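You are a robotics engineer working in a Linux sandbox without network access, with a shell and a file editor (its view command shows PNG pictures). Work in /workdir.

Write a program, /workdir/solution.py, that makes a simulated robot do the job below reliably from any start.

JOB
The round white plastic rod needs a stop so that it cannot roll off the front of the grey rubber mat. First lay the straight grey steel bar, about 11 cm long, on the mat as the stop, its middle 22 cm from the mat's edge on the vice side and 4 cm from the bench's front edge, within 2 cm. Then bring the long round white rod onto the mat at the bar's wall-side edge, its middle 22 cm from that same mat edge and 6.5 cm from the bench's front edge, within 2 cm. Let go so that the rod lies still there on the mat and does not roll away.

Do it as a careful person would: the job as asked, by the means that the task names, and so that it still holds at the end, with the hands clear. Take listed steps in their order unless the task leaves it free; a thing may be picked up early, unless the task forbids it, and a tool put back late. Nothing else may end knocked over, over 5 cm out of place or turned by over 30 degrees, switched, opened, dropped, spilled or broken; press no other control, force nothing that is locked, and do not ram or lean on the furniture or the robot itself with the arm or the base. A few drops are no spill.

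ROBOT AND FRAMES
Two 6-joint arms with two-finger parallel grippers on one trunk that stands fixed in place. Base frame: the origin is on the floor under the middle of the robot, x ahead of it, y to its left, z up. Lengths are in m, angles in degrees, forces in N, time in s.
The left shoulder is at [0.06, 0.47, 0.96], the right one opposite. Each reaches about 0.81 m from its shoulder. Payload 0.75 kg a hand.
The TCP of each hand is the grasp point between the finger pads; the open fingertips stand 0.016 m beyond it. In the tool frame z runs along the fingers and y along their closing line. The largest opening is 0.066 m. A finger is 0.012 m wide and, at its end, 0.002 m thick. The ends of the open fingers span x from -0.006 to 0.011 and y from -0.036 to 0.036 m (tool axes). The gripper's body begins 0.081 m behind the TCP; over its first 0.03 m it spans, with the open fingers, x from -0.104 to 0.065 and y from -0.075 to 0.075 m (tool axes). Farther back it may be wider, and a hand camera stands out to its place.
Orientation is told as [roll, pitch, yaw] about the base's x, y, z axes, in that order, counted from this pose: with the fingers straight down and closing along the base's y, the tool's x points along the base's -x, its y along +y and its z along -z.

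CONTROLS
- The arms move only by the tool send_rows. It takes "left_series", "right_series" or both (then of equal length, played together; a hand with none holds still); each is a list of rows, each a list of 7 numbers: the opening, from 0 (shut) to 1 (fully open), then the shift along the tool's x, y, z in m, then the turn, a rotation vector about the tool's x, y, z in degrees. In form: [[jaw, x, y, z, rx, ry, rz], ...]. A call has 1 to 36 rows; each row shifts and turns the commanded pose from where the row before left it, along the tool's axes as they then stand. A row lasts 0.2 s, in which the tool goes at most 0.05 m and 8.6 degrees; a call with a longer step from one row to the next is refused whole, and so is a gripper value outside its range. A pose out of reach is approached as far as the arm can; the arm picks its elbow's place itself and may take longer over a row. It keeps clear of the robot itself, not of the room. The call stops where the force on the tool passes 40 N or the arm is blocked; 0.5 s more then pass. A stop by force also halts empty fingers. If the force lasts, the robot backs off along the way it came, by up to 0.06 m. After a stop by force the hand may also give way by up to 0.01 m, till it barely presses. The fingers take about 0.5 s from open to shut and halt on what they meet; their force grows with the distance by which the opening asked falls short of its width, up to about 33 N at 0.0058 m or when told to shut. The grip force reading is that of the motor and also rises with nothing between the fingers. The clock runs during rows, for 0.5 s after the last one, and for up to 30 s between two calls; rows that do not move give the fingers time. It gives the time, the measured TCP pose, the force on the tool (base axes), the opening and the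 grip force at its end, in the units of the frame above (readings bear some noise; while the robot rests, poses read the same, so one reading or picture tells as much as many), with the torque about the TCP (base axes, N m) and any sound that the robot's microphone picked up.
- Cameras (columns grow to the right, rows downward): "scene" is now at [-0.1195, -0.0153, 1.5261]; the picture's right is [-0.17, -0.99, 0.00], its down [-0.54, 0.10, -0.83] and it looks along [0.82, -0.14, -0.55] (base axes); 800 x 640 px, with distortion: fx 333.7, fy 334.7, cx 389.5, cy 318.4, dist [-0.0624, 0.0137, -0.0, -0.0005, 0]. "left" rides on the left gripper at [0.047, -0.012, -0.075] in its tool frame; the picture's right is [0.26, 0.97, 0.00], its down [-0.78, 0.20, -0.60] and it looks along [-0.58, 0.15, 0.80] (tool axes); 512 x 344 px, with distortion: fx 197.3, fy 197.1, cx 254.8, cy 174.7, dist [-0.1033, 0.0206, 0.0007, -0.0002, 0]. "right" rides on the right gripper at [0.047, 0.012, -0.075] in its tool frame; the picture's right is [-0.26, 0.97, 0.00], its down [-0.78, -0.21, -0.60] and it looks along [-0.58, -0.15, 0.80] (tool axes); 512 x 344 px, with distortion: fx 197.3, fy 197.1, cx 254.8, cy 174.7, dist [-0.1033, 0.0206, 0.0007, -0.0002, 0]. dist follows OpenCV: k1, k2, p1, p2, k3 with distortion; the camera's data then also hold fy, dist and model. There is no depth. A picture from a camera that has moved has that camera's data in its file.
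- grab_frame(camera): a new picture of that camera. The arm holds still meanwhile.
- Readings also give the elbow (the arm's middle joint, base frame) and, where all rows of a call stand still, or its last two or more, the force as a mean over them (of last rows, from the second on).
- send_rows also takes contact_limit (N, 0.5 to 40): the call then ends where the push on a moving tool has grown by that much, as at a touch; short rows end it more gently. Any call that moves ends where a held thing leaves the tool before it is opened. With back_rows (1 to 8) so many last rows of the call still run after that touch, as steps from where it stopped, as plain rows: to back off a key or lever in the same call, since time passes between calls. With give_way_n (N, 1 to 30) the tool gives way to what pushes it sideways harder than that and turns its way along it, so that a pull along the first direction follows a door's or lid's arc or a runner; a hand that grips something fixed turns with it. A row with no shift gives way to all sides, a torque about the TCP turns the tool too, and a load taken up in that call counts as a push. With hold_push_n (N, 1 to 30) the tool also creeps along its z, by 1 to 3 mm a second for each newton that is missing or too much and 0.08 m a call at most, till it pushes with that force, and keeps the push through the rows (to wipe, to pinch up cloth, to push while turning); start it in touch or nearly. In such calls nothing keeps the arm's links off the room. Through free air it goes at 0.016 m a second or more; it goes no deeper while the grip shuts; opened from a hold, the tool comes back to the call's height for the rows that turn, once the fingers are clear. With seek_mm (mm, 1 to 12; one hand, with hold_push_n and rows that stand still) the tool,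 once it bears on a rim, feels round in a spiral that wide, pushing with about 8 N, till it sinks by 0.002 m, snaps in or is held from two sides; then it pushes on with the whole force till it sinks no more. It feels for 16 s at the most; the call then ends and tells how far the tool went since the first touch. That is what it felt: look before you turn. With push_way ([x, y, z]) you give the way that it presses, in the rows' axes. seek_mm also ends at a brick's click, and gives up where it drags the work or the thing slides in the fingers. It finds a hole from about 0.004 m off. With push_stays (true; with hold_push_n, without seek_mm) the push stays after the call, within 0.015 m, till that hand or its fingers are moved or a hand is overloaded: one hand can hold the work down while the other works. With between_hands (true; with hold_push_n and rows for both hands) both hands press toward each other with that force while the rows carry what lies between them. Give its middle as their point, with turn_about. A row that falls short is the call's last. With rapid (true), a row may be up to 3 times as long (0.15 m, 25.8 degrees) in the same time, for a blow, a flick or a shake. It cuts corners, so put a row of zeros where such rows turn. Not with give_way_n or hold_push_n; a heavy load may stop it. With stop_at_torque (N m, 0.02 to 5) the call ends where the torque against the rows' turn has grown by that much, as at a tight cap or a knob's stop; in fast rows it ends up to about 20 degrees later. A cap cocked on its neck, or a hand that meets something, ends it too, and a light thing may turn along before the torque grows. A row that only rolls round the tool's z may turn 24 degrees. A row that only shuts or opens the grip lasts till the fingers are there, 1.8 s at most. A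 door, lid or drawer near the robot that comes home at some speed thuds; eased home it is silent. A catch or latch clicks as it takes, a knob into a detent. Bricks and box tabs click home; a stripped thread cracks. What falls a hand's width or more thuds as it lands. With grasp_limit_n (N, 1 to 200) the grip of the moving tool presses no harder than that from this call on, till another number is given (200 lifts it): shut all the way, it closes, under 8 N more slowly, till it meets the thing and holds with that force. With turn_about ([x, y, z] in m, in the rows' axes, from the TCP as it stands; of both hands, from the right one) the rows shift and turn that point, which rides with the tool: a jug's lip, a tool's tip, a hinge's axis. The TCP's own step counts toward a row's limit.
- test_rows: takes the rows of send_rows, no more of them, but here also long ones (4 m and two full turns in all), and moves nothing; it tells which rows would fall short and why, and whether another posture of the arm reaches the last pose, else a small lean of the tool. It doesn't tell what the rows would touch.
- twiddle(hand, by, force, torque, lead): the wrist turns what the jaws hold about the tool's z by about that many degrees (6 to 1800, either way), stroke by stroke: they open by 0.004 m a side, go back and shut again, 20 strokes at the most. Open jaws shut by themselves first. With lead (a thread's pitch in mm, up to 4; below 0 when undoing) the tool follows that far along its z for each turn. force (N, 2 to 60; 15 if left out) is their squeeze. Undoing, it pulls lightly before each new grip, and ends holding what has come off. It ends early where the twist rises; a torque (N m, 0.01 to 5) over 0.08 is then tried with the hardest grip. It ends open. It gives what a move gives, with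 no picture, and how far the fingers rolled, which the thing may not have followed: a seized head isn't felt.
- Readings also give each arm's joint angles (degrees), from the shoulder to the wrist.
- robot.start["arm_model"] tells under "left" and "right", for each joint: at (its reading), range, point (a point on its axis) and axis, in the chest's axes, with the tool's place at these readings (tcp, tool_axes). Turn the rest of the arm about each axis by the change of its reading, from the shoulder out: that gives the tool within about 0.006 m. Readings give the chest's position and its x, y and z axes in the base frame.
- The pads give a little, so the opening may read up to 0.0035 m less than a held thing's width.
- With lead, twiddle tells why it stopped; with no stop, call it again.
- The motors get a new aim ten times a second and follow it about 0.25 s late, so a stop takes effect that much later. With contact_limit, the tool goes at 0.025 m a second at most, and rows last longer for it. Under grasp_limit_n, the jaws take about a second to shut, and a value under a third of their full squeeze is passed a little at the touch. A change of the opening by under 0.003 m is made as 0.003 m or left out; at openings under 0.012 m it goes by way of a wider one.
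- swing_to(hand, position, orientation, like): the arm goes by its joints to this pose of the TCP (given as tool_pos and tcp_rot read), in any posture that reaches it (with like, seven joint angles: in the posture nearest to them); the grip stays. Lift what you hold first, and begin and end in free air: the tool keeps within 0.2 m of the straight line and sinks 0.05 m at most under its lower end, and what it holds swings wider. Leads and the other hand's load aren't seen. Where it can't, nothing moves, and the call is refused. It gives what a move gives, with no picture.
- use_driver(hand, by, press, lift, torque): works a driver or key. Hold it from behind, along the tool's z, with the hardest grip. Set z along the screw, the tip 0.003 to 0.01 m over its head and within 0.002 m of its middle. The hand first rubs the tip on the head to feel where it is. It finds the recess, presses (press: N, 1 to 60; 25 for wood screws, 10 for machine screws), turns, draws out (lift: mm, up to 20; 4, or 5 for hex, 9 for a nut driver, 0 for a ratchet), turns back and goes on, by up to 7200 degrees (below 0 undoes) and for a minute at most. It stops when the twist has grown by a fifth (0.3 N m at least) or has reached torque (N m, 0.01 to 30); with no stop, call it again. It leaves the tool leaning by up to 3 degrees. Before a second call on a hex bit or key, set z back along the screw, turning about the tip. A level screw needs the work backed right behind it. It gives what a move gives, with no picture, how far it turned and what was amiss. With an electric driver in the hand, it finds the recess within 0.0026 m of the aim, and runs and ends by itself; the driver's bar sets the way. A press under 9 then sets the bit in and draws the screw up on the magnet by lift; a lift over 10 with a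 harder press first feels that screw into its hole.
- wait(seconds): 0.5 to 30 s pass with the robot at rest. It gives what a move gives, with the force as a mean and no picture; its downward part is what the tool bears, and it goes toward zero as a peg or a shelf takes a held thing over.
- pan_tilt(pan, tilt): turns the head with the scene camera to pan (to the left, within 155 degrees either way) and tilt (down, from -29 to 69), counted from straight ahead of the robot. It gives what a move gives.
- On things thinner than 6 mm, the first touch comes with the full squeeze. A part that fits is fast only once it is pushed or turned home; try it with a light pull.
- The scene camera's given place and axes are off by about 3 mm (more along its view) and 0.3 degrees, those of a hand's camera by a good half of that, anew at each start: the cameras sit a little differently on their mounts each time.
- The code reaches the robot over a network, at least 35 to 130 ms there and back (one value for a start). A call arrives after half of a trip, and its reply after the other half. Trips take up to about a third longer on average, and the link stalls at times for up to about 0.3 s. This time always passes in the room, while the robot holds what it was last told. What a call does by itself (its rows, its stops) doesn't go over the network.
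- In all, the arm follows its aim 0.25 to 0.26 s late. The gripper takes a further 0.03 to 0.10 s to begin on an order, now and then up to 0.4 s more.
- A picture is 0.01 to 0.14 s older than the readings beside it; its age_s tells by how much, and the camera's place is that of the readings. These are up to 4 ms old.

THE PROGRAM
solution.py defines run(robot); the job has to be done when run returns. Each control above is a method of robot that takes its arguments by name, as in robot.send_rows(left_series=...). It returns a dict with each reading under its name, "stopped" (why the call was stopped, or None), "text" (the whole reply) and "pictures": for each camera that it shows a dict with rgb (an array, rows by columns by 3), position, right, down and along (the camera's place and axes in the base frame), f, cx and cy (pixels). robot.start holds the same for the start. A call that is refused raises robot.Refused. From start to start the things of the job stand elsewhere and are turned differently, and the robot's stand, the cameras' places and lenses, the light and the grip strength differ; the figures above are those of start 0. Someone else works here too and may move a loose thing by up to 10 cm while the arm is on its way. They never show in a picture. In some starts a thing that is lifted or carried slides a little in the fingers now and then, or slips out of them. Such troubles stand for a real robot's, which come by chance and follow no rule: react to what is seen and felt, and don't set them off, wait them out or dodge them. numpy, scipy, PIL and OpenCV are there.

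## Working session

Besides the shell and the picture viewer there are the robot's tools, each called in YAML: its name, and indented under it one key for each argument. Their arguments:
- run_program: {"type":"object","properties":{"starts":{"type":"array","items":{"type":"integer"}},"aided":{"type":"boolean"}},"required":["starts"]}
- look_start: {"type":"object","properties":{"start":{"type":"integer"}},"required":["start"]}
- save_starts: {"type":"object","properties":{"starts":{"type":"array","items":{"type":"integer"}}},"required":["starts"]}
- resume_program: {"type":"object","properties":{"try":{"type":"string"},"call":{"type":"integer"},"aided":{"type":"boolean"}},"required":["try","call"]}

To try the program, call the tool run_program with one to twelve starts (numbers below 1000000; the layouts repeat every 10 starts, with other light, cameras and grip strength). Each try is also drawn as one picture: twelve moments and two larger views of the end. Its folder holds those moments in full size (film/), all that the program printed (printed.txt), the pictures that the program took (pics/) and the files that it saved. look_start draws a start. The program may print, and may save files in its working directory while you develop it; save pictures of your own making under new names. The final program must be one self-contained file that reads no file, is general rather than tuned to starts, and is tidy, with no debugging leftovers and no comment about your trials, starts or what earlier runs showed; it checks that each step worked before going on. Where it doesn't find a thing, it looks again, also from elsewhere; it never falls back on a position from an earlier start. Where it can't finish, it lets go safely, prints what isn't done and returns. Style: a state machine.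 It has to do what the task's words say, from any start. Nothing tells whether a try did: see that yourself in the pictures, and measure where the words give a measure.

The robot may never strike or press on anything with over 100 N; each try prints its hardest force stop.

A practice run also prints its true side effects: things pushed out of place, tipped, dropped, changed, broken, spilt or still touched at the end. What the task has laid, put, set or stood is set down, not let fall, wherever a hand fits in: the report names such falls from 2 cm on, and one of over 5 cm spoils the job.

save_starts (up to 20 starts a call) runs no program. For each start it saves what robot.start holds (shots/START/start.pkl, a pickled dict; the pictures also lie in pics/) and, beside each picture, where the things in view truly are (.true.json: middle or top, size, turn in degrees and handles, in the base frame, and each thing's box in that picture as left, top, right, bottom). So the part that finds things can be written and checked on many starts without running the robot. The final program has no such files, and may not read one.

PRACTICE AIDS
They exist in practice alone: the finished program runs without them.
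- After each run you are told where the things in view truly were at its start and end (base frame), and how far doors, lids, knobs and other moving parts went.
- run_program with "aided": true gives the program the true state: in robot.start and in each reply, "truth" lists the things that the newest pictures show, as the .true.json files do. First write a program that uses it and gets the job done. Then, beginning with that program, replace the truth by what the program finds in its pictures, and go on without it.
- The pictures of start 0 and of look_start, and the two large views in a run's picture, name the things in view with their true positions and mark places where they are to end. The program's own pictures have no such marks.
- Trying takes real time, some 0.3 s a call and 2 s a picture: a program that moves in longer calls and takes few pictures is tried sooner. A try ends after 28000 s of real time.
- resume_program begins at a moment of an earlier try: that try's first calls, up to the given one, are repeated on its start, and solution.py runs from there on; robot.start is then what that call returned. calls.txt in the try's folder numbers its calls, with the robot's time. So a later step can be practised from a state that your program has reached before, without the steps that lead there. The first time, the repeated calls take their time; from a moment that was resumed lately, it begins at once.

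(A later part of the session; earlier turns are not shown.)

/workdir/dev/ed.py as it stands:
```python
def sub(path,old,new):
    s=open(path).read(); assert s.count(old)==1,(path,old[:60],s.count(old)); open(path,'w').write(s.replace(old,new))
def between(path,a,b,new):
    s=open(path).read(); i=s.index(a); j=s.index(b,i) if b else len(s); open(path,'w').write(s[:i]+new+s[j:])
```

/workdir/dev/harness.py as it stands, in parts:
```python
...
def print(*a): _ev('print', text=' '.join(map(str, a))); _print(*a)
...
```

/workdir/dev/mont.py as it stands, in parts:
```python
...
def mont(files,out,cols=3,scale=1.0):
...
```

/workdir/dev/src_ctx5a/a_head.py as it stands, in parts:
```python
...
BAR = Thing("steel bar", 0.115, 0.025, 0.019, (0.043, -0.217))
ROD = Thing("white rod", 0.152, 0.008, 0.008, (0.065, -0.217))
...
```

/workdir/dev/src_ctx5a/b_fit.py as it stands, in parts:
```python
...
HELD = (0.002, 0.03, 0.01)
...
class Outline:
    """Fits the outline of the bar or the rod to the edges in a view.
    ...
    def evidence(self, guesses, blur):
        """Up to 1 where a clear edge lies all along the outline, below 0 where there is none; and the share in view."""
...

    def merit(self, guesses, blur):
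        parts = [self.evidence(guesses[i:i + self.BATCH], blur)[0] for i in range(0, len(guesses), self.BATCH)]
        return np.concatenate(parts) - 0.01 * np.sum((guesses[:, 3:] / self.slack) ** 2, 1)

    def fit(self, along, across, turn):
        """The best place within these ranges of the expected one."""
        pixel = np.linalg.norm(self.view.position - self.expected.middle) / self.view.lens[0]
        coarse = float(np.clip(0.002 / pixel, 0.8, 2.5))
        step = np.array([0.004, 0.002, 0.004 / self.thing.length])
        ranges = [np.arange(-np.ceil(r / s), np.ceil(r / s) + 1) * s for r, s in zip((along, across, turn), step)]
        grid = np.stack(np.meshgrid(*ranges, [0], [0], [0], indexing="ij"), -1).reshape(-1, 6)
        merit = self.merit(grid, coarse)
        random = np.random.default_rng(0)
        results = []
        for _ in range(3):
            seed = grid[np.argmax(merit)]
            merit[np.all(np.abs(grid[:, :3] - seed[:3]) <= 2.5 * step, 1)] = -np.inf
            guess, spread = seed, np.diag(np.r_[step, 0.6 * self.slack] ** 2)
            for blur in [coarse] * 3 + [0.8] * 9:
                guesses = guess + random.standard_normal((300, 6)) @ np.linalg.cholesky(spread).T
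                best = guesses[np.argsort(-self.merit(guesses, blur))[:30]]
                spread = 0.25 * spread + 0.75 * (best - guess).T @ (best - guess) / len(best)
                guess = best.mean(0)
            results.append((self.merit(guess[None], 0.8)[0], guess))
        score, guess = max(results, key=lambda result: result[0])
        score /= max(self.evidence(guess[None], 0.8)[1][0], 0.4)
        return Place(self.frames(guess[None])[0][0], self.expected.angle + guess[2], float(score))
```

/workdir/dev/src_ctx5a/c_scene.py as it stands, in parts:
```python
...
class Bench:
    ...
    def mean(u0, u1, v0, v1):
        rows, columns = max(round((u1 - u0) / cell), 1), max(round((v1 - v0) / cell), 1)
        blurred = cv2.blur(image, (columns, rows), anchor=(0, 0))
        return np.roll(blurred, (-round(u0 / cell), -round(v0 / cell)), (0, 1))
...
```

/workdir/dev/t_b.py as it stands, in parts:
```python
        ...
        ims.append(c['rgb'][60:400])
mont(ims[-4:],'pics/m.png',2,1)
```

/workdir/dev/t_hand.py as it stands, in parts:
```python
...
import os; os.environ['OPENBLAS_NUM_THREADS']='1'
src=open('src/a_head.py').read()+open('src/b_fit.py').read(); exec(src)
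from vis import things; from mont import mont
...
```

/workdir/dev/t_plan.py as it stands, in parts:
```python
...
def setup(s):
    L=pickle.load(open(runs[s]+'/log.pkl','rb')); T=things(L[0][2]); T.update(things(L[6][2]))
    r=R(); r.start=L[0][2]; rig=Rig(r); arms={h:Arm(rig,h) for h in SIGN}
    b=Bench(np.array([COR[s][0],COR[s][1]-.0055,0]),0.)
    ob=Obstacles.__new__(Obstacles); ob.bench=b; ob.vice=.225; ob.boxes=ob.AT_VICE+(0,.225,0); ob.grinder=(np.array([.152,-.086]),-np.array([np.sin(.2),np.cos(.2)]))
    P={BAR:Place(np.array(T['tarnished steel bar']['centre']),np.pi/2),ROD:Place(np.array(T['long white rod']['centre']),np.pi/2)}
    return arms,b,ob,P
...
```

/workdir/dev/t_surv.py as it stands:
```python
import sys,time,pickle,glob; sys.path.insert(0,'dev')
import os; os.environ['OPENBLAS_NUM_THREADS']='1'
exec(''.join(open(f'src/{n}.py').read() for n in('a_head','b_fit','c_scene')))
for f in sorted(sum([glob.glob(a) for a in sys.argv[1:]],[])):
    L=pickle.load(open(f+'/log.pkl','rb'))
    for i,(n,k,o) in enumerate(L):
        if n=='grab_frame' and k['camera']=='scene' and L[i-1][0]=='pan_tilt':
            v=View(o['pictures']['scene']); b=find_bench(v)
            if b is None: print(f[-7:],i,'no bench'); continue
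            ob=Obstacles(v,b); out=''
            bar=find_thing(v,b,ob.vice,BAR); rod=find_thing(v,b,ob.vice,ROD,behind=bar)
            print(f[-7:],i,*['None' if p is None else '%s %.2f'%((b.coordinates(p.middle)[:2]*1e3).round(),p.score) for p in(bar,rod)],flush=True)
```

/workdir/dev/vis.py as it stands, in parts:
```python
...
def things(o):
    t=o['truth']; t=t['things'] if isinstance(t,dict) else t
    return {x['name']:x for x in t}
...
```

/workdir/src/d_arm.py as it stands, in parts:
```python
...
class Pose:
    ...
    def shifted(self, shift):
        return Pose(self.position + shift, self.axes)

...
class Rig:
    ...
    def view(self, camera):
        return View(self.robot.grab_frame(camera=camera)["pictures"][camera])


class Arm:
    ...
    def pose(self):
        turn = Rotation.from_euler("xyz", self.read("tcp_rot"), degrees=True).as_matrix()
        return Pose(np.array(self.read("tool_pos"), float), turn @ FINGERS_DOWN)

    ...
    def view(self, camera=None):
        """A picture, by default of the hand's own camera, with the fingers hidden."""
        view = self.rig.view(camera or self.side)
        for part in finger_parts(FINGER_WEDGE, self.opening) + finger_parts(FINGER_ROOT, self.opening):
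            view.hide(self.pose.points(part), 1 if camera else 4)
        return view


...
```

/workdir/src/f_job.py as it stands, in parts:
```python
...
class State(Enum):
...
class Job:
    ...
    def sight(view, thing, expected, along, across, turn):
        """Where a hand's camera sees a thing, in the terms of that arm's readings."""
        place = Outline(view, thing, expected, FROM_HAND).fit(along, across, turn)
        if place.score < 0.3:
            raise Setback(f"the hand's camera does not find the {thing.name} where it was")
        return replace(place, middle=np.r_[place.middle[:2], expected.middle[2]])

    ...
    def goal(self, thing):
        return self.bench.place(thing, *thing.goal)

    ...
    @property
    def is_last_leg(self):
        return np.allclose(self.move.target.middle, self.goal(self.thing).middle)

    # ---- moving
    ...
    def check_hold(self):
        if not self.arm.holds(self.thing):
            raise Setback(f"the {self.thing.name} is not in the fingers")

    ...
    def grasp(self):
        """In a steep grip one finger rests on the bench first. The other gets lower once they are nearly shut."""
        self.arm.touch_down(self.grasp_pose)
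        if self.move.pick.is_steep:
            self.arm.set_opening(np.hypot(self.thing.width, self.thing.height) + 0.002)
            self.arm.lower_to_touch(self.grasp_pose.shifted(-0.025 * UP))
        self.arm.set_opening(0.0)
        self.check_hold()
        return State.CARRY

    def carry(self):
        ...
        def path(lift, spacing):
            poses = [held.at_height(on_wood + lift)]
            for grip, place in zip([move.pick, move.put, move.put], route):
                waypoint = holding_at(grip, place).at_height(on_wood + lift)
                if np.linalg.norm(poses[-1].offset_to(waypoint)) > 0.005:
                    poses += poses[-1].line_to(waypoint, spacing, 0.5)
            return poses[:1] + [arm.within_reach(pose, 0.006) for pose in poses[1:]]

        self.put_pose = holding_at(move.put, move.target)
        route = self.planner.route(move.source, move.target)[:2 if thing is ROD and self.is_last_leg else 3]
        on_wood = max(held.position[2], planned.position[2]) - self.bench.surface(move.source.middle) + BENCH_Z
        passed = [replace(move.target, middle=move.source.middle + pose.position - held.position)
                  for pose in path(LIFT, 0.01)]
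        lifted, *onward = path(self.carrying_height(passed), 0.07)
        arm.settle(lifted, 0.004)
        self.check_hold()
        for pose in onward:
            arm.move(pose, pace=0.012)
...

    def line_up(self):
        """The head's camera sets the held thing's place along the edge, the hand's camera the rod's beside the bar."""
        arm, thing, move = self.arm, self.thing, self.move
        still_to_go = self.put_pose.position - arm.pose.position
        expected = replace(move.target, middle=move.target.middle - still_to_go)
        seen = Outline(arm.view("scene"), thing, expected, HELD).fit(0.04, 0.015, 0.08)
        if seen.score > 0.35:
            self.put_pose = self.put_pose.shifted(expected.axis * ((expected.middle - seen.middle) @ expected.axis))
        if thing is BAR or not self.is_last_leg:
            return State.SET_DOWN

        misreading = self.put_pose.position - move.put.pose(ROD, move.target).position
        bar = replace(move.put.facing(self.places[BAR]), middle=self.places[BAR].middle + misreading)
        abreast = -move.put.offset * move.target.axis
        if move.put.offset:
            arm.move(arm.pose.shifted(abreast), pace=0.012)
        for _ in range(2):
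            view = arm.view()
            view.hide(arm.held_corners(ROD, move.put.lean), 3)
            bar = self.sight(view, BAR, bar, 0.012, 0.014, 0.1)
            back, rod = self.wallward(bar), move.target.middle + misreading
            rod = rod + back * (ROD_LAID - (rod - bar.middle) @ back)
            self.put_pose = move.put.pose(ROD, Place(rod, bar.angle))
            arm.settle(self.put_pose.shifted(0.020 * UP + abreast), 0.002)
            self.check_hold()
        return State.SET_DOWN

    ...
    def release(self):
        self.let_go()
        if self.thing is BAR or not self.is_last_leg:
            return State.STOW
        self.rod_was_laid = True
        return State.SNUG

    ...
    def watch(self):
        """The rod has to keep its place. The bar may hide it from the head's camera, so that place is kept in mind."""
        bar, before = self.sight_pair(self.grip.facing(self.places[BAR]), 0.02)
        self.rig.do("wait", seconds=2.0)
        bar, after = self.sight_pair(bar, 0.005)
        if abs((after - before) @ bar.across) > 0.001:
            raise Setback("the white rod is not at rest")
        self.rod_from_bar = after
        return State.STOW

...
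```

```bash
cd /workdir && python dev/rep.py runs/015_start39 m 393 434 | cut -c1-150; python - <<'E'
import pickle,sys,numpy as np; sys.path.insert(0,'dev')
from vis import things
L=pickle.load(open('runs/015_start39/log.pkl','rb')); E=pickle.load(open('runs/015_start39/ev.pkl','rb'))
for e in E:
    if e['kind']=='fit' and L[e['view']][1].get('camera')=='scene' and L[e['view']-1][0]!='pan_tilt':
        t=things(L[e['view']][2]).get('tarnished steel bar')
        print(e['view'],'exp',e['expected'][0].round(3),'seen',e['place'][0].round(3),round(e['place'][2],2),'true',t and t['centre'],'hand',np.round(L[e['view']][2]['right_tool_pos'],3))
E
```

```text
393   survey [  0.0  -5.0] | bar [ 44.2 -239.0] -91.4 s1.18 TRUE [ 44.0 -246.0] z897.0 -92.0 | rod [ 50.5 123.8] -89.3 s1.53 TRUE [ 47.0 116.0] z884.0
393 PLAN
393   >> steel bar right off 0.00 lean 0 tilt 0 0 to [ 0.043 -0.217]
393 APPROACH
394     r free [ 41.6 -242.7 231.5] err [ -2.6   1.3   1.5  -0.1   0.1   0.3] w66.1 Fz -10.1 
395     r free [ 42.2 -259.0 108.8] err [ -1.6   0.0  -5.2   0.0   0.5   0.3] w66.1 Fz 5.5 
396   fit bar 0.84 [  4.8   0.5   2.8  -1.1  -1.8   0.3] at [ 44.6 -248.9] -88.7  TRUE [ 44.0 -246.0] z897.0 -92.0
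398     r free [ 44.8 -249.5  62.9] err [  0.2  -0.6  -1.1  -0.1   0.4  -0.6] w41.0 Fz 6.3 
399   fit bar 0.84 [ -0.9   0.7   0.1  -0.2  -2.0   0.4] at [ 45.4 -248.0] -88.5  TRUE [ 44.0 -246.0] z897.0 -92.0
400     r free [ 43.5 -247.8  61.1] err [ -1.9   0.2  -2.9  -0.3   0.4  -0.4] w41.0 Fz 5.4 
401   fit bar 0.83 [ -0.1  -0.0  -0.0  -0.0  -2.5   0.3] at [ 45.3 -247.9] -88.6  TRUE [ 44.0 -246.0] z897.0 -92.0
401 GRASP
402     r free [ 44.0 -246.3  40.6] err [ -1.3   1.6  -1.4  -0.2   0.3   0.5] w41.0 Fz 6.6 
403     r free [ 45.4 -247.4  40.3] err [  0.1   0.5  -1.7  -0.0   0.2   0.3] w41.0 Fz 0.6 
404     r STEP [ 45.3 -248.2  36.1] err [ -0.0  -0.3  -1.2  -0.2   0.4  -0.1] w41.0 Fz 6.2 
405     r STEP [ 44.4 -247.8  33.5] err [ -0.9   0.1  -0.8  -0.1   0.2  -0.1] w41.0 Fz 6.0 
406     r STEP [ 44.3 -248.0  29.7] err [ -1.0  -0.1  -1.6  -0.1   0.2  -0.1] w41.0 Fz 4.7 
407     r STEP [ 44.7 -247.9  27.5] err [ -0.6  -0.0  -0.8  -0.1   0.3  -0.1] w41.0 Fz 3.5 
408     r STEP [ 44.8 -248.2  24.0] err [ -0.5  -0.3  -1.3  -0.2   0.1  -0.1] w41.0 Fz 9.4 
409     r STEP [ 45.0 -248.2  24.0] err [ -0.3  -0.3   1.7  -0.1   0.1  -0.1] w41.0 Fz 15.0 
410     r STEP [ 45.2 -248.3  24.0] err [ -0.1  -0.4   4.7   0.1  -0.1  -0.1] w41.4 Fz 20.1 
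412 CARRY
413     r free [ 45.8 -246.9  40.2] err [  1.3   1.4  -2.9   0.2   0.4   0.0] w24.7 Fz -12.8 
414     r free [ 45.0 -248.7  40.9] err [ -0.3  -0.4  -2.2  -0.1   0.4  -0.4] w24.7 Fz -5.9 
415     r free [ 47.3 -227.2  46.3] err [  2.0  -0.9   3.2   0.1  -0.2  -0.3] w24.7 Fz -8.1 
415 LINE_UP
416 SET_DOWN
417     r free [ 43.6 -85.6  45.0] err [ -0.5  -0.1   2.9   0.0  -0.1   0.0] w24.7 Fz -5.3 
418     r STEP [ 43.3 -86.0  41.0] err [ -0.8  -0.5  -1.0  -0.3   0.3   0.0] w24.7 Fz -1.6 
419     r STEP [ 43.6 -85.2  39.6] err [ -0.5   0.3   0.6  -0.3   0.2   0.0] w24.7 Fz 1.3 
420     r STEP [ 43.9 -85.3  37.5] err [ -0.2   0.2   1.5  -0.2   0.1   0.0] w24.7 Fz 1.8 
421     r STEP [ 44.0 -85.0  33.0] err [ -0.1   0.5   0.0  -0.1  -0.1   0.0] w24.7 Fz 2.3 
422     r STEP [ 44.0 -84.8  30.1] err [ -0.1   0.7   0.1  -0.1  -0.1   0.0] w24.7 Fz 1.5 
423     r STEP [ 43.6 -85.4  27.0] err [ -0.5   0.1   0.0  -0.1  -0.0   0.0] w24.7 Fz 2.0 
424     r STEP [ 44.0 -85.0  24.4] err [ -0.1   0.5   0.4  -0.1  -0.0   0.0] w24.7 Fz 2.0 
425     r STEP [ 44.0 -85.3  23.7] err [ -0.1   0.2   2.7   0.0  -0.2   0.0] w24.7 Fz 12.2 
426     r STEP [ 44.1 -85.3  23.7] err [  0.0   0.2   5.7   0.0  -0.2   0.0] w24.7 Fz 14.5 
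427 RELEASE
429     r free [ 45.0 -84.0  56.0] err [  0.1   0.5  -2.8   0.1   0.0   0.0] w36.9 Fz -8.3 
429 STOW
430     r free [  6.5 -114.0 226.9] err [ -0.2   0.4  -3.1   0.0  -0.1  -0.0] w36.9 Fz -8.5 
431     r free [-122.5 -388.8 259.7] err [ -2.4   1.0  -0.5  -0.1  -0.0   0.4] w65.7 Fz 7.4 
432 SURVEY
434   survey [ -0.1  -5.0] | bar [ 43.0 -77.2] -90.2 s1.15 TRUE [ 43.0 -83.0] z897.0 -90.0 | rod [ 50.7 122.7] -89.3 s1.54 TRUE [ 47.0 116.0] z884.0 -
434 PLAN
434   >> steel bar right off 0.00 lean 0 tilt 0 0 to [ 0.043 -0.217]
434 APPROACH
calls 595 time 955.2Traceback (most recent call last):
  File "<stdin>", line 7, in <module>
KeyError: 'right_tool_pos'
```

```bash
cd /workdir && cat > dev/t_lineup.py <<'E'
import pickle,sys,glob,numpy as np,cv2; sys.path.insert(0,'dev')
from vis import things; from mont import mont
np.set_printoptions(precision=1,suppress=True,linewidth=200)
ims=[]
for f in sorted(sum([glob.glob(a) for a in sys.argv[1:]],[])):
  L=pickle.load(open(f+'/log.pkl','rb')); E=pickle.load(open(f+'/ev.pkl','rb'))
  for e in E:
    if e['kind']=='fit' and L[e['view']][1].get('camera')=='scene' and L[e['view']-1][0]!='pan_tilt':
        o=L[e['view']][2]; t=things(o).get({'steel bar':'tarnished steel bar','white rod':'long white rod'}[e['thing']]) if 'truth' in o else None
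        print(f[-11:],e['view'],e['thing'][-3:],'guess',e['guess']*[1e3,1e3,57.3,1e3,57.3,57.3],'%.2f'%e['place'][2],'' if not t else 'true-exp %s'%((np.array(t['centre'])-e['expected'][0])*1e3))
        im=o['pictures']['scene']['rgb'].copy(); c=np.unpackbits(e['clear'])[:im.shape[0]*im.shape[1]].reshape(im.shape[:2]); im[c==0,2]=140
        m=np.mean(np.vstack(e['px']),0).astype(int); x,y=np.clip(m-[70,50],0,[660,540])
        im=cv2.resize(im[y:y+100,x:x+140],None,fx=2.5,fy=2.5,interpolation=cv2.INTER_CUBIC)
        for uv in e['px']: cv2.polylines(im,[np.round(((uv-[x,y])*2.5+.75)*16).astype(np.int32)],False,(255,0,0),1,cv2.LINE_AA,4)
        cv2.putText(im,str(e['view']),(5,240),0,.7,(255,255,0),2); ims.append(im)
mont(ims[:12],'pics/m.png',4,1)
E
python dev/t_lineup.py runs/015_start39
```

```text
015_start39 238 bar guess [-8.  10.8 -3.4  0.   0.  -0. ] 0.54 true-exp [-0.7 -2.3 -8.3]
015_start39 282 bar guess [-25.9  17.9  -2.6  -0.1   0.4  -0. ] 0.44 true-exp [ 3.1 -0.5 -3. ]
015_start39 351 bar guess [-23.   21.4  -3.2  -0.1   0.3  -0.1] 0.47 true-exp [ 0.7 -1.5  0.1]
015_start39 416 bar guess [140.7  14.2  -7.2  -0.1   0.8  -0.5] 0.60 true-exp [ 0.8 -2.1  0.3]
015_start39 458 bar guess [-72.5  22.1  -3.6   0.5   0.4  -0.1] 0.38 true-exp [ 1.8 -0.8 -0.1]
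015_start39 499 bar guess [106.6  21.4  -1.1   0.6   0.6  -0.2] 0.64 true-exp [ 0.1 -2.2  0.3]
015_start39 539 bar guess [-22.9  20.6  -2.   -0.1   0.2  -0.1] 0.44 true-exp [ 1.1 -1.2 -0.3]
015_start39 578 bar guess [-69.6  21.4  -6.5   0.    0.3  -0.1] 0.36 true-exp [ 1.1 -1.7 -0.6]
```

View /workdir/pics/m.png

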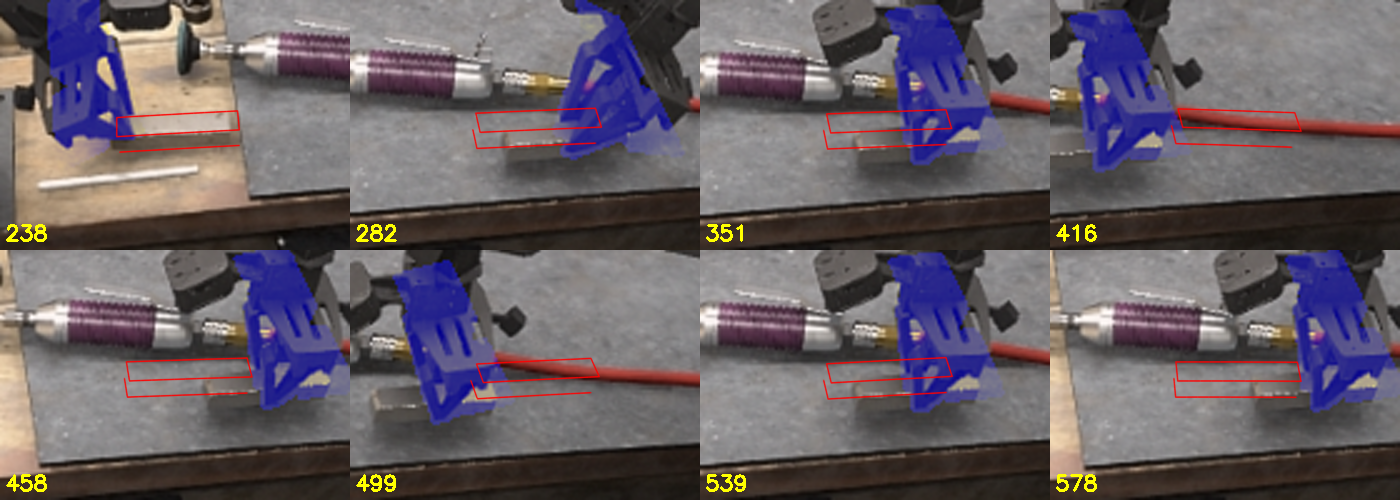

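```bash
cd /workdir; python dev/t_lineup.py 'runs/00[789]*' 'runs/01[0-2]*' | cut -c1-110 | grep bar; python dev/t_lineup.py 'runs/01[34]*' | awk '{gsub(/\[ */,"[");print $1,$2,$3,$5,$6,$7,$NF}' | sed 's/_start//' | sort -k3,3 -s | paste - - | column -t
```

```text
/007_start0 43 bar guess [ 2.5 -5.4  2.   0.  -0.3  0.1] 0.46 true-exp [ 2.9 -1.   1.1]
/007_start1 32 bar guess [ 2.9 -6.6 -0.4 -0.4  0.4 -0. ] 0.63 true-exp [12.4  5.5 -1.5]
/007_start1 69 bar guess [ 0.   1.   0.6 -0.3  0.1  0. ] 0.66 true-exp [3.  1.5 0.1]
/007_start1 133 bar guess [ 0.2  4.2 -1.1 -0.5  0.3 -0. ] 0.66 true-exp [-0.9  1.  -0.4]
/007_start1 172 bar guess [-0.4 -0.9 -0.5 -0.3  0.4 -0. ] 0.63 true-exp [ 5.1  1.4 -0.1]
/007_start4 33 bar guess [-1.2 -3.8  1.4  0.4  0.2 -0. ] 0.56 true-exp [ 3.1 -7.3  0.2]Traceback (most recent call last):
  File "/workdir/dev/t_lineup.py", line 6, in <module>
    L=pickle.load(open(f+'/log.pkl','rb')); E=pickle.load(open(f+'/ev.pkl','rb'))
                  ~~~~^^^^^^^^^^^^^^^^^^^
FileNotFoundError: [Errno 2] No such file or directory: 'runs/008_start0/log.pkl'
bash: column: command not found
```

```bash
cd /workdir && python dev/t_lineup.py 'runs/009*' 'runs/01[02]*' | cut -c1-110 ; python dev/t_lineup.py 'runs/01[34]*' | sed 's/\[ */[/; s/^.*_start//; s/guess//' | awk '{print $1,$2,$3,$4,$5,$6,$NF}' | sort -k3,3 -s | paste - - -
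```

```text
/009_start4 33 bar guess [-1.4 -3.   1.  -0.   0.1 -0. ] 0.54 true-exp [ 1.2 -6.6  0.5]
/009_start4 73 bar guess [-3.5  1.2  1.5 -0.3  0.3  0. ] 0.54 true-exp [ 0.9 -5.1 -0.7]
/009_start4 114 rod guess [-6.7 -2.9  1.  -0.  -0.5  0. ] 0.82 true-exp [ -1.4 -10.5   1.2]
/009_start4 169 rod guess [-0.7  0.5 -1.9 -0.1 -0.2 -0. ] 0.84 true-exp [-2.2 -6.3 -0. ]
/009_start8 44 bar guess [-2.2 -0.6  2.8 -0.3 -0.2 -0. ] 0.74 true-exp [ 2.5 -2.9  1.2]
/009_start8 84 bar guess [-1.2  0.4  0.3 -0.1 -0.2  0. ] 0.57 true-exp [ 2.8 -2.  -0.3]
/009_start8 126 rod guess [-0.4  1.1  3.4 -0.4  0.8 -0. ] 0.80 true-exp [ 0.2 -3.3  0.6]
/010_start0 111 bar guess [ 5.3  2.9  7.5 -0.  -0.   0. ] 0.48 true-exp [-3.4 -7.5  3.4]
/010_start0 165 rod guess [ 2.9 -8.5  3.8 -0.2  0.6  0. ] 0.64 true-exp [-8.2 -7.9 -2. ]
/010_start6 66 bar guess [-1.6  3.7  0.8 -0.2 -0.1  0. ] 0.49 true-exp [ 7.5 -2.4  0.3]
/010_start6 110 rod guess [-2.1  0.5 -1.5 -0.1 -0.2  0. ] 0.88 true-exp [ 2.5 -3.1 -0.1]
/010_start6 149 rod guess [ 1.9  2.4 -2.5  0.6 -1.4 -0. ] 0.82 true-exp [ 5.3 -2.9  0.6]
/010_start8 32 bar guess [-4.2  0.8  0.8 -0.2  0.1 -0.1] 0.75 true-exp [ 0.2 -5.   1.8]
/010_start8 66 bar guess [ 3.4 -0.4 -0.1 -0.  -0.3  0. ] 0.56 true-exp [ 2.1 -2.2 -0.5]
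/010_start8 110 rod guess [-2.   2.3  0.5  0.1 -0.1  0. ] 0.82 true-exp [-1.7 -3.5  1.5]
/010_start8 149 rod guess [ 0.5 -0.1 -1.7  0.1 -0.4 -0. ] 0.80 true-exp [ 0.4 -1.8  0.5]
/012_start9 34 bar guess [ -0.6  13.3 -10.6  -0.5   0.3  -0. ] 0.62 true-exp [ -4.1  -0.5 -11.9]
/012_start9 79 bar guess [-4.6  2.3 -0.5 -0.  -0.3  0. ] 0.54 true-exp [ 0.1 -0.  -2.1]
/012_start9 121 rod guess [-0.1  2.8 -0.5 -0.   0.   0. ] 0.86 true-exp [-1.5 -2.1 -0.8]
21 49 bar [5.5 -1.2 -0.2 0.61	22 37 bar [1.3 1.7 0.5 0.65	23 50 bar [6.9 1.3 -1.2 0.47
24 36 bar [0.7 -0.3 1.5 0.69	24 79 bar [0.4 -3.5 1.7 0.55	25 36 bar [-4.1 2.4 1.8 0.75
26 46 bar [-6.4 -13. -16.6 0.76	26 88 bar [0.1 1.6 -0.7 0.41	27 49 bar [2.3 1.5 -2.6 0.65
28 81 bar [-1. 0.5 3.1 0.50	29 49 bar [-3.5 1.1 1.9 0.48	30 49 bar [0.5 4.4 7.2 0.77
30 90 bar [5.9 4.6 2. 0.57	31 36 bar [5. -1.6 -4.3 0.62	32 36 bar [-4.1 2.5 0.4 0.73
33 37 bar [4.6 0.1 -2.8 0.52	34 35 bar [4.9 1.6 3.4 0.73	34 86 bar [2.3 6.3 -9.6 0.65
34 129 bar [-3.7 -0.6 0.7 0.51	35 63 bar [1.6 4.2 0.8 0.57	36 48 bar [-2.2 -1.1 0.1 0.77
36 89 bar [-0.7 -4.1 -5.6 0.43	37 38 bar [-0.1 2.3 -1.1 0.63	38 32 bar [-4.6 -1.2 1.7 0.66
38 74 bar [-2.2 0.8 4. 0.55	21 105 rod [7.1 -3. 0.9 0.82	22 81 rod [-0.7 3.7 0.2 0.75
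23 94 rod [7.1 -4. -2. 0.86	24 121 rod [-3.3 2.6 0.8 0.82	24 164 rod [-2.1 1.8 2.1 0.81
25 79 rod [-7.8 0.9 2.1 0.83	26 130 rod [-1.5 -1.4 -0.7 0.85	26 171 rod [-1.3 3.9 3.9 0.88
27 94 rod [3.2 2.5 -0.4 0.85	28 122 rod [0.7 2.1 0.9 0.78	28 162 rod [0.9 -1.5 -3.8 0.80
29 96 rod [-1.1 -0.4 -0.5 0.70	30 131 rod [5.9 -4. 0.5 0.67	31 77 rod [-1.6 -1.5 0.5 0.85
32 80 rod [-5.7 3.2 0.5 0.80	33 82 rod [5.6 0.4 -2.8 0.86	34 170 rod [-1.3 2.3 0.8 0.83
34 211 rod [-0.8 -0. 2. 0.86	35 106 rod [-2.8 -1.9 2.5 0.85	36 131 rod [-1.5 0.9 -0.8 0.82
36 173 rod [-1. 0.4 5.8 0.81	37 84 rod [-0.7 3.5 -0.6 0.85	38 114 rod [-4. 2.1 0.9 0.77
38 153 rod [2. 2.1 -2.9 0.80		
```

```bash
cd /workdir && python - <<'E'
import sys; sys.path.insert(0,'dev')
from ed import *
f='src/f_job.py'
sub(f,'''            self.check_hold()
        return State.LINE_UP
''','''            self.check_hold()
        return State.LINE_UP if self.is_final_move else State.SET_DOWN
''')
between(f,'    def line_up(self):','        misreading = self.put_pose.position - move.put.pose(ROD','''    def line_up(self):
        """The head's camera shows where the rod sits in the fingers, and the hand's camera where the bar lies."""
        arm, move = self.arm, self.move
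        still_to_go = self.put_pose.position - arm.pose.position
        expected = replace(move.target, middle=move.target.middle - still_to_go)
        seen = Outline(arm.view("scene"), ROD, expected, HELD).fit(0.04, 0.012, 0.08)
        along, across = (seen.middle - expected.middle) @ np.array([expected.axis, expected.across]).T
        if seen.score > 0.55 and abs(along) < 0.04 and abs(across) < 0.012:
            self.put_pose = self.put_pose.shifted(-along * expected.axis)

''')
sub(f,'''    def is_last_leg(self):
        return np.allclose(self.move.target.middle, self.goal(self.thing).middle)
''','''    def is_final_move(self):
        return self.thing is ROD and np.allclose(self.move.target.middle, self.goal(ROD).middle)
''')
sub(f,"[:2 if thing is ROD and self.is_last_leg else 3]","[:2 if self.is_final_move else 3]")
sub(f,"        if self.thing is BAR or not self.is_last_leg:\n            return State.STOW","        if not self.is_final_move:\n            return State.STOW")
E
grep -n is_last_leg src/*.py; python dev/rep.py runs/015_start39 m 8 87 | cut -c1-130 | grep -v -e survey -e '^[0-9]* [A-Z]*$' | head -52
```

```text
8   >> steel bar left off 0.02 lean 12 tilt -50 -26 to [0.133 0.134]
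9     l free [164.8 172.7 230.6] err [ -1.2   4.8   0.6   0.1   0.2  -0.1] w65.7 Fz -6.1 
10     l free [215.0 141.1 117.4] err [  0.8   1.4  -1.7   0.0   0.3   0.2] w65.7 Fz -2.3 
11   fit bar 0.51 [ -2.2   4.0  -1.7   1.2   2.9   0.2] at [218.8  99.4] -93.3  TRUE [223.0 104.0] z889.0 -92.0
13     l free [207.3 123.2  70.9] err [ -0.8  -0.2   1.8  -0.1   0.0   0.0] w41.0 Fz 5.5 
14   fit bar 0.53 [  6.9  -1.0   1.9   1.9   2.2  -0.4] at [220.1 106.3] -91.4  TRUE [223.0 104.0] z889.0 -92.0
15     l free [209.0 129.2  74.5] err [  0.3  -0.7   5.4  -0.4  -0.4  -0.2] w41.0 Fz -3.4 
16   fit bar 0.52 [  0.5  -0.2   0.4   0.5   0.8   0.4] at [220.3 106.7] -91.0  TRUE [223.0 104.0] z889.0 -92.0
18     l free [208.1 129.5  47.9] err [ -0.7  -0.8   0.8  -0.1  -0.3   0.0] w0.0 Fz 5.9 
19     l STEP [208.4 129.7  45.8] err [ -0.4  -0.6   0.9  -0.0  -0.1  -0.0] w0.0 Fz 5.3 
20     l STEP [208.5 129.6  41.1] err [ -0.3  -0.7  -0.8   0.1   0.1  -0.0] w0.0 Fz 4.6 
21     l STEP [208.4 129.7  39.1] err [ -0.4  -0.6   0.2   0.2   0.2  -0.1] w0.0 Fz 4.7 
22     l STEP [209.0 129.6  36.2] err [  0.2  -0.7   0.3  -0.0  -0.1  -0.0] w0.0 Fz 5.6 
23     l STEP [209.2 129.4  32.6] err [  0.4  -0.9  -0.3   0.1   0.0  -0.0] w0.0 Fz 4.8 
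24     l STEP [209.3 129.5  32.1] err [  0.5  -0.8   2.2  -0.0   0.0  -0.0] w0.0 Fz 5.9 
25     l STEP [210.0 129.2  31.1] err [  1.2  -1.1   4.2  -0.0  -0.6  -0.2] w0.0 Fz 7.5 
26     l STEP [210.3 129.1  30.9] err [  1.5  -1.2   7.0  -0.6  -0.7   0.1] w0.0 Fz 8.9 
28     l STEP [212.4 127.3  30.9] err [  1.7  -1.9  15.6  -0.9  -1.4  -0.0] w0.0 Fz 10.6 
29     l STEP [210.7 151.8  31.3] err [  0.0  -4.4  16.0  -0.9  -1.4  -0.6] w0.0 Fz 0.3 
30     l STEP [124.3 155.1  18.0] err [ -0.9  -0.8  -1.3   0.3  -0.0   0.0] w0.0 Fz -6.1 
31     l free [124.5 155.2  52.8] err [  0.2   0.1  -0.2  -0.1   0.0   0.1] w0.0 Fz -8.7 
32     l free [ 82.1 194.4 227.8] err [  0.9  -1.3  -2.2   0.1  -0.1   0.3] w0.0 Fz -8.1 
33     l free [-119.9 548.9 263.8] err [  0.2  -1.3   3.6   0.2  -0.2  -0.3] w65.7 Fz 5.4 
36   >> steel bar left off 0.04 lean 12 tilt -50 -22 to [0.132 0.132]
37     l free [173.0 177.7 231.4] err [  0.2   1.1   1.4   0.2   0.1  -0.1] w65.7 Fz -6.2 
38     l free [214.4 156.7 119.7] err [  1.4  -0.4   0.6  -0.3  -0.0   0.2] w65.7 Fz 2.3 
39   fit bar 0.44 [  5.0   3.1   1.3  -0.6  -2.3   0.6] at [218.8 109.0] -89.5  TRUE [222.0 107.0] z889.0 -91.0
41     l free [206.0 146.8  68.7] err [ -0.5  -0.5  -0.4  -0.2  -0.0  -0.3] w40.7 Fz 5.1 
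42   fit bar 0.51 [  2.6   0.9  -0.5   2.7   1.1  -0.8] at [217.9 111.6] -90.0  TRUE [222.0 107.0] z889.0 -91.0
43     l free [208.8 151.1  72.3] err [  2.9   1.1   3.2   0.2  -0.3   0.1] w40.7 Fz -5.7 
44     l free [206.6 149.5  72.9] err [  0.7  -0.5   3.8   0.0  -0.5  -0.2] w40.7 Fz -6.2 
45   fit bar 0.60 [-47.3  -6.8  13.4   0.7  -0.8  -0.1] at [224.7  64.4] -76.6  TRUE [222.0 107.0] z889.0 -91.0
45   >> APPROACH: the steel bar is no longer where it was
46     l free [173.0 177.6 231.6] err [ -2.1  -0.5   1.6  -0.2   0.2  -0.0] w40.7 Fz -8.5 
47     l free [-118.2 551.5 260.1] err [  1.9   1.3  -0.1  -0.0   0.1   0.3] w65.7 Fz 7.7 
50   >> steel bar left off 0.04 lean 12 tilt -50 -22 to [0.132 0.134]
51     l free [170.9 175.1 226.8] err [ -2.0  -1.4  -3.2   0.3   0.4   0.0] w65.7 Fz -6.9 
52     l free [212.5 156.3 117.5] err [ -0.6  -0.9  -1.6   0.4   0.2  -0.2] w65.7 Fz -2.5 
53   fit bar 0.53 [-56.2 -13.9  11.2  -1.7  -3.5  -0.1] at [234.8  47.6] -79.7  TRUE [222.0 107.0] z889.0 -91.0
53   >> APPROACH: the steel bar is no longer where it was
54     l free [179.0 186.2 230.3] err [  0.1   0.8   0.3  -0.3  -0.2   0.0] w65.7 Fz -6.2 
55     l free [-120.8 552.3 258.7] err [ -0.7   2.1  -1.5   0.3   0.5  -0.1] w65.7 Fz 6.3 
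58   >> steel bar left off 0.04 lean 12 tilt -50 -22 to [0.132 0.134]
59     l free [172.3 175.1 229.5] err [ -0.7  -1.4  -0.5  -0.1  -0.1   0.1] w65.7 Fz -7.2 
60     l free [210.3 155.4 119.0] err [ -2.9  -1.7  -0.1  -0.3  -0.0  -0.2] w65.7 Fz -1.0 
61   fit bar 0.46 [  4.8   2.7   2.0   0.4  -1.0  -0.1] at [219.2 108.8] -89.0  TRUE [222.0 107.0] z889.0 -91.0
63     l free [206.5 147.8  67.5] err [ -0.1   0.9  -1.6   0.1   0.3   0.0] w40.7 Fz 5.9 
64   fit bar 0.56 [  2.6  -1.5   1.4  -0.5  -1.5  -0.6] at [220.6 111.4] -87.6  TRUE [222.0 107.0] z889.0 -91.0
65     l free [207.8 148.9  69.4] err [  0.7  -0.3   0.3   0.3  -0.1  -0.0] w40.7 Fz 0.2 
66   fit bar 0.60 [-45.7   0.9  14.3   0.0  -0.6  -1.0] at [221.6  65.7] -73.3  TRUE [222.0 107.0] z889.0 -91.0
66   >> APPROACH: the steel bar is no longer where it was
67     l free [172.7 180.9 233.7] err [  0.7  -1.1   3.7  -0.5  -0.2   0.0] w40.7 Fz -8.3 
```

View /workdir/pics/m.png

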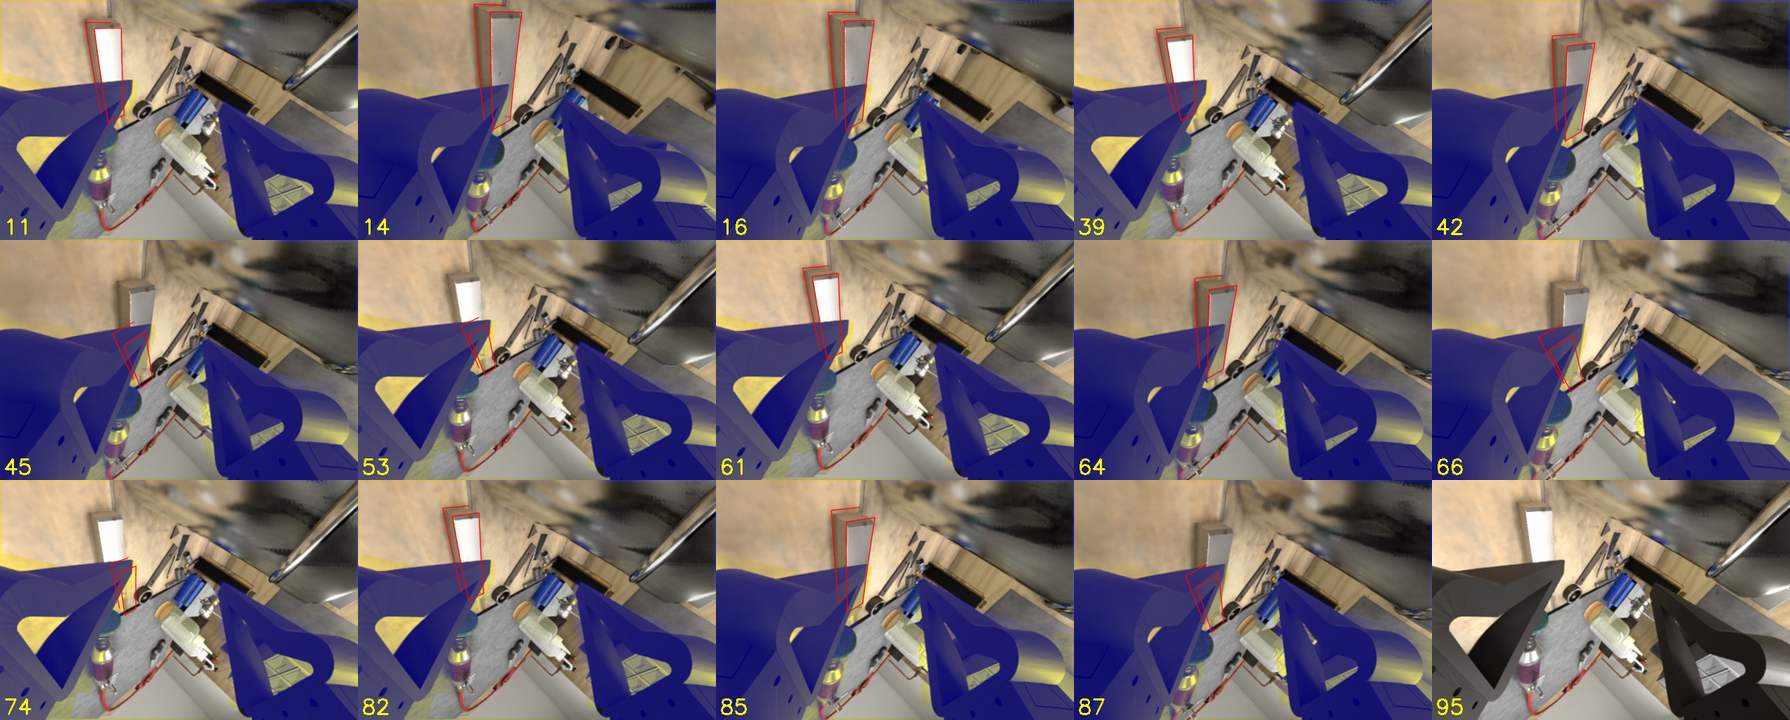

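```bash
cd /workdir && cat > dev/t_range.py <<'E'
import pickle,sys,glob,numpy as np,collections
np.set_printoptions(precision=1,suppress=True,linewidth=200)
D=collections.defaultdict(list)
for f in sorted(sum([glob.glob(a) for a in sys.argv[1:]],[])):
  L=pickle.load(open(f+'/log.pkl','rb')); E=pickle.load(open(f+'/ev.pkl','rb'))
  for e in E:
    if e['kind']=='state': st=e['name']; n=0
    if e['kind']=='fit':
        cam=L[e['view']][1].get('camera')=='scene'
        k=(st,'head' if cam else 'hand',e['thing'][-3:], 'first' if n<(2 if st in('snug','watch') else 1) and st!='survey' else 'later'); n+=1
        if e['place'][2]>(.5 if st=='survey' else .45): D[k].append(np.r_[np.abs(e['guess'][:3])*[1e3,1e3,57.3],e['place'][2]])
for k,v in sorted(D.items()):
    v=np.array(v); print(k,len(v),'95%',np.percentile(v[:,:3],95,0),'max',v[:,:3].max(0),'min score %.2f'%v[:,3].min())
E
python dev/t_range.py 'runs/009*' 'runs/01[0234]*'
```

```text
('approach', 'hand', 'bar', 'first') 55 95% [13.5  9.   4.5] max [16.7 12.9  4.9] min score 0.58
('approach', 'hand', 'bar', 'later') 85 95% [5.3 4.3 0.9] max [8.9 7.8 1.1] min score 0.49
('approach', 'hand', 'rod', 'first') 35 95% [18.3  9.2  3.7] max [20.7 11.1  4.2] min score 0.57
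('approach', 'hand', 'rod', 'later') 69 95% [15.3  3.   1.2] max [41.8  8.4  2.5] min score 0.61
('line_up', 'hand', 'bar', 'later') 48 95% [19.6  5.4  2.7] max [22.4  7.2  3.8] min score 0.68
('line_up', 'head', 'bar', 'first') 33 95% [ 6.1  9.  10. ] max [ 6.9 13.3 16.6] min score 0.47
('line_up', 'head', 'rod', 'first') 33 95% [7.1 4.  3.8] max [7.8 8.5 5.8] min score 0.64
('search', 'hand', 'bar', 'first') 2 95% [7.  8.6 1.2] max [7.  9.  1.2] min score 0.67
('search', 'hand', 'bar', 'later') 1 95% [5.4 1.4 0.8] max [5.4 1.4 0.8] min score 0.62
('search', 'hand', 'rod', 'later') 2 95% [19.4 57.6  0.5] max [19.4 57.6  0.5] min score 0.65
('snug', 'hand', 'bar', 'first') 24 95% [12.6  9.9  3.6] max [13.3 13.1  4.9] min score 0.50
('snug', 'hand', 'bar', 'later') 48 95% [3.2 2.9 0.8] max [4.6 4.1 1.3] min score 0.49
('snug', 'hand', 'rod', 'first') 24 95% [4.5 2.6 2.4] max [6.4 2.7 2.7] min score 0.78
('snug', 'hand', 'rod', 'later') 48 95% [ 7.9 12.2  2.1] max [10.6 12.5  3.2] min score 0.69
('survey', 'head', 'bar', 'later') 124 95% [13.  26.1 30. ] max [17.6 44.3 43.9] min score 0.50
('survey', 'head', 'rod', 'later') 140 95% [56.2  6.2  5.8] max [66.3  7.9  6.9] min score 0.50
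('watch', 'hand', 'bar', 'first') 24 95% [12.7 10.1  3.7] max [13.7 13.4  5.1] min score 0.51
('watch', 'hand', 'bar', 'later') 24 95% [0.4 0.4 0.3] max [0.5 0.5 0.3] min score 0.50
('watch', 'hand', 'rod', 'first') 24 95% [ 4.7 12.3  1.6] max [ 5.9 12.4  2.1] min score 0.69
('watch', 'hand', 'rod', 'later') 24 95% [ 4.7 12.4  1.5] max [ 5.6 12.4  1.8] min score 0.71
```

```bash
cd /workdir && (python dev/t_surv.py 'runs/014_start3[0-4]' > /tmp/o1.txt & python dev/t_surv.py 'runs/014_start3[5-9]' > /tmp/o2.txt; wait); cat /tmp/s1.txt /tmp/s2.txt /tmp/o1.txt /tmp/o2.txt > /tmp/old.txt; python - <<'E'
import sys; sys.path.insert(0,'dev')
from ed import *
b='src/b_fit.py'
sub(b,'''    def merit(self, guesses, blur):
        parts = [self.evidence(guesses[i:i + self.BATCH], blur)[0] for i in range(0, len(guesses), self.BATCH)]
        return np.concatenate(parts) - 0.01 * np.sum((guesses[:, 3:] / self.slack) ** 2, 1)
''','''    def merit(self, guesses, blur, limits):
        """The evidence, less a price for straying that rises steeply beyond the limits."""
        parts = [self.evidence(guesses[i:i + self.BATCH], blur)[0] for i in range(0, len(guesses), self.BATCH)]
        straying = 2 * (guesses[:, :3] / limits) ** 4 + (guesses[:, 3:] / self.slack) ** 2
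        return np.concatenate(parts) - 0.01 * straying.sum(1)
''')
sub(b,'''        merit = self.merit(grid, coarse)
''','''        limits = grid[-1, :3] + step
        merit = self.merit(grid, coarse, limits)
''')
sub(b,"-self.merit(guesses, blur))","-self.merit(guesses, blur, limits))")
sub(b,"self.merit(guess[None], 0.8)[0]","self.merit(guess[None], 0.8, limits)[0]")
f='src/f_job.py'
sub(f,"bar = self.sight(view, BAR, bar, 0.012, 0.014, 0.1)","bar = self.sight(view, BAR, bar, 0.03, 0.014, 0.1)")
sub(f,'''        along, across = (seen.middle - expected.middle) @ np.array([expected.axis, expected.across]).T
        if seen.score > 0.55 and abs(along) < 0.04 and abs(across) < 0.012:
            self.put_pose = self.put_pose.shifted(-along * expected.axis)
''','''        if seen.score > 0.55:
            self.put_pose = self.put_pose.shifted(expected.axis * ((expected.middle - seen.middle) @ expected.axis))
''')
E
(python dev/t_surv.py 'runs/013*' > /tmp/n1.txt & python dev/t_surv.py 'runs/014*' > /tmp/n2.txt; wait); cat /tmp/n1.txt /tmp/n2.txt > /tmp/new.txt
python - <<'E'
import re,numpy as np
n=0
for a,b in zip(open('/tmp/old.txt'),open('/tmp/new.txt')):
    x,y=[np.array(re.findall(r'-?\d+\.\d*',s),float) for s in(a,b)]; n+=1
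    if len(x)!=len(y) or (np.abs(x-y)>np.resize([1.5,1.5,.04],len(x))).any(): print(a.strip(),' => ',b.strip())
print(n)
E
```

```text
start22 126 [  42. -217.] 1.15 None  =>  start22 126 [  44. -219.] 1.00 None
start23 21 [162. 130.] 1.20 [21. 94.] 1.64  =>  start23 21 [161. 130.] 1.12 [21. 94.] 1.64
start30 9 [101. 111.] 1.37 [ 29. 136.] 1.74  =>  start30 9 [101. 111.] 1.32 [ 29. 136.] 1.74
start30 21 [176. 129.] 1.16 [ 29. 136.] 1.72  =>  start30 21 [176. 128.] 1.07 [ 29. 136.] 1.72
start32 128 [  40. -215.] 1.18 None  =>  start32 128 [  41. -216.] 1.11 None
start34 258 [  46. -221.] 1.34 [  72. -216.] 1.30  =>  start34 258 [  46. -221.] 1.33 None
start36 22 [158. 136.] 1.16 [ 48. 101.] 1.61  =>  start36 22 None [ 48. 101.] 1.61
start36 219 [  40. -219.] 1.07 None  =>  start36 219 [  39. -219.] 1.00 None
start37 132 [  38. -217.] 1.15 [  65. -218.] 1.59  =>  start37 132 [  41. -216.] 1.15 [  65. -218.] 1.59
start39 21 [223. 106.] 1.07 [ 51. 123.] 1.59  =>  start39 21 None [ 51. 123.] 1.59
start39 23 [223. 106.] 1.03 [ 51. 123.] 1.59  =>  start39 23 None [ 51. 123.] 1.59
start39 25 [223. 106.] 1.07 [ 51. 123.] 1.58  =>  start39 25 None [ 51. 123.] 1.58
start39 27 [223. 106.] 1.08 [ 51. 123.] 1.59  =>  start39 27 None [ 51. 123.] 1.59
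start39 29 [223. 106.] 1.04 [ 51. 123.] 1.59  =>  start39 29 None [ 51. 123.] 1.59
start39 31 [223. 106.] 1.07 [ 51. 123.] 1.59  =>  start39 31 None [ 51. 123.] 1.59
start39 33 [223. 106.] 1.08 [ 51. 123.] 1.59  =>  start39 33 None [ 51. 123.] 1.59
start39 35 [223. 106.] 1.08 [ 51. 123.] 1.59  =>  start39 35 None [ 51. 123.] 1.59
start39 37 [223. 106.] 1.04 [ 51. 123.] 1.58  =>  start39 37 None [ 51. 123.] 1.58
start39 39 [223. 106.] 1.04 [ 51. 123.] 1.59  =>  start39 39 None [ 51. 123.] 1.59
start39 41 [223. 106.] 1.07 [ 51. 123.] 1.60  =>  start39 41 None [ 51. 123.] 1.60
113
```

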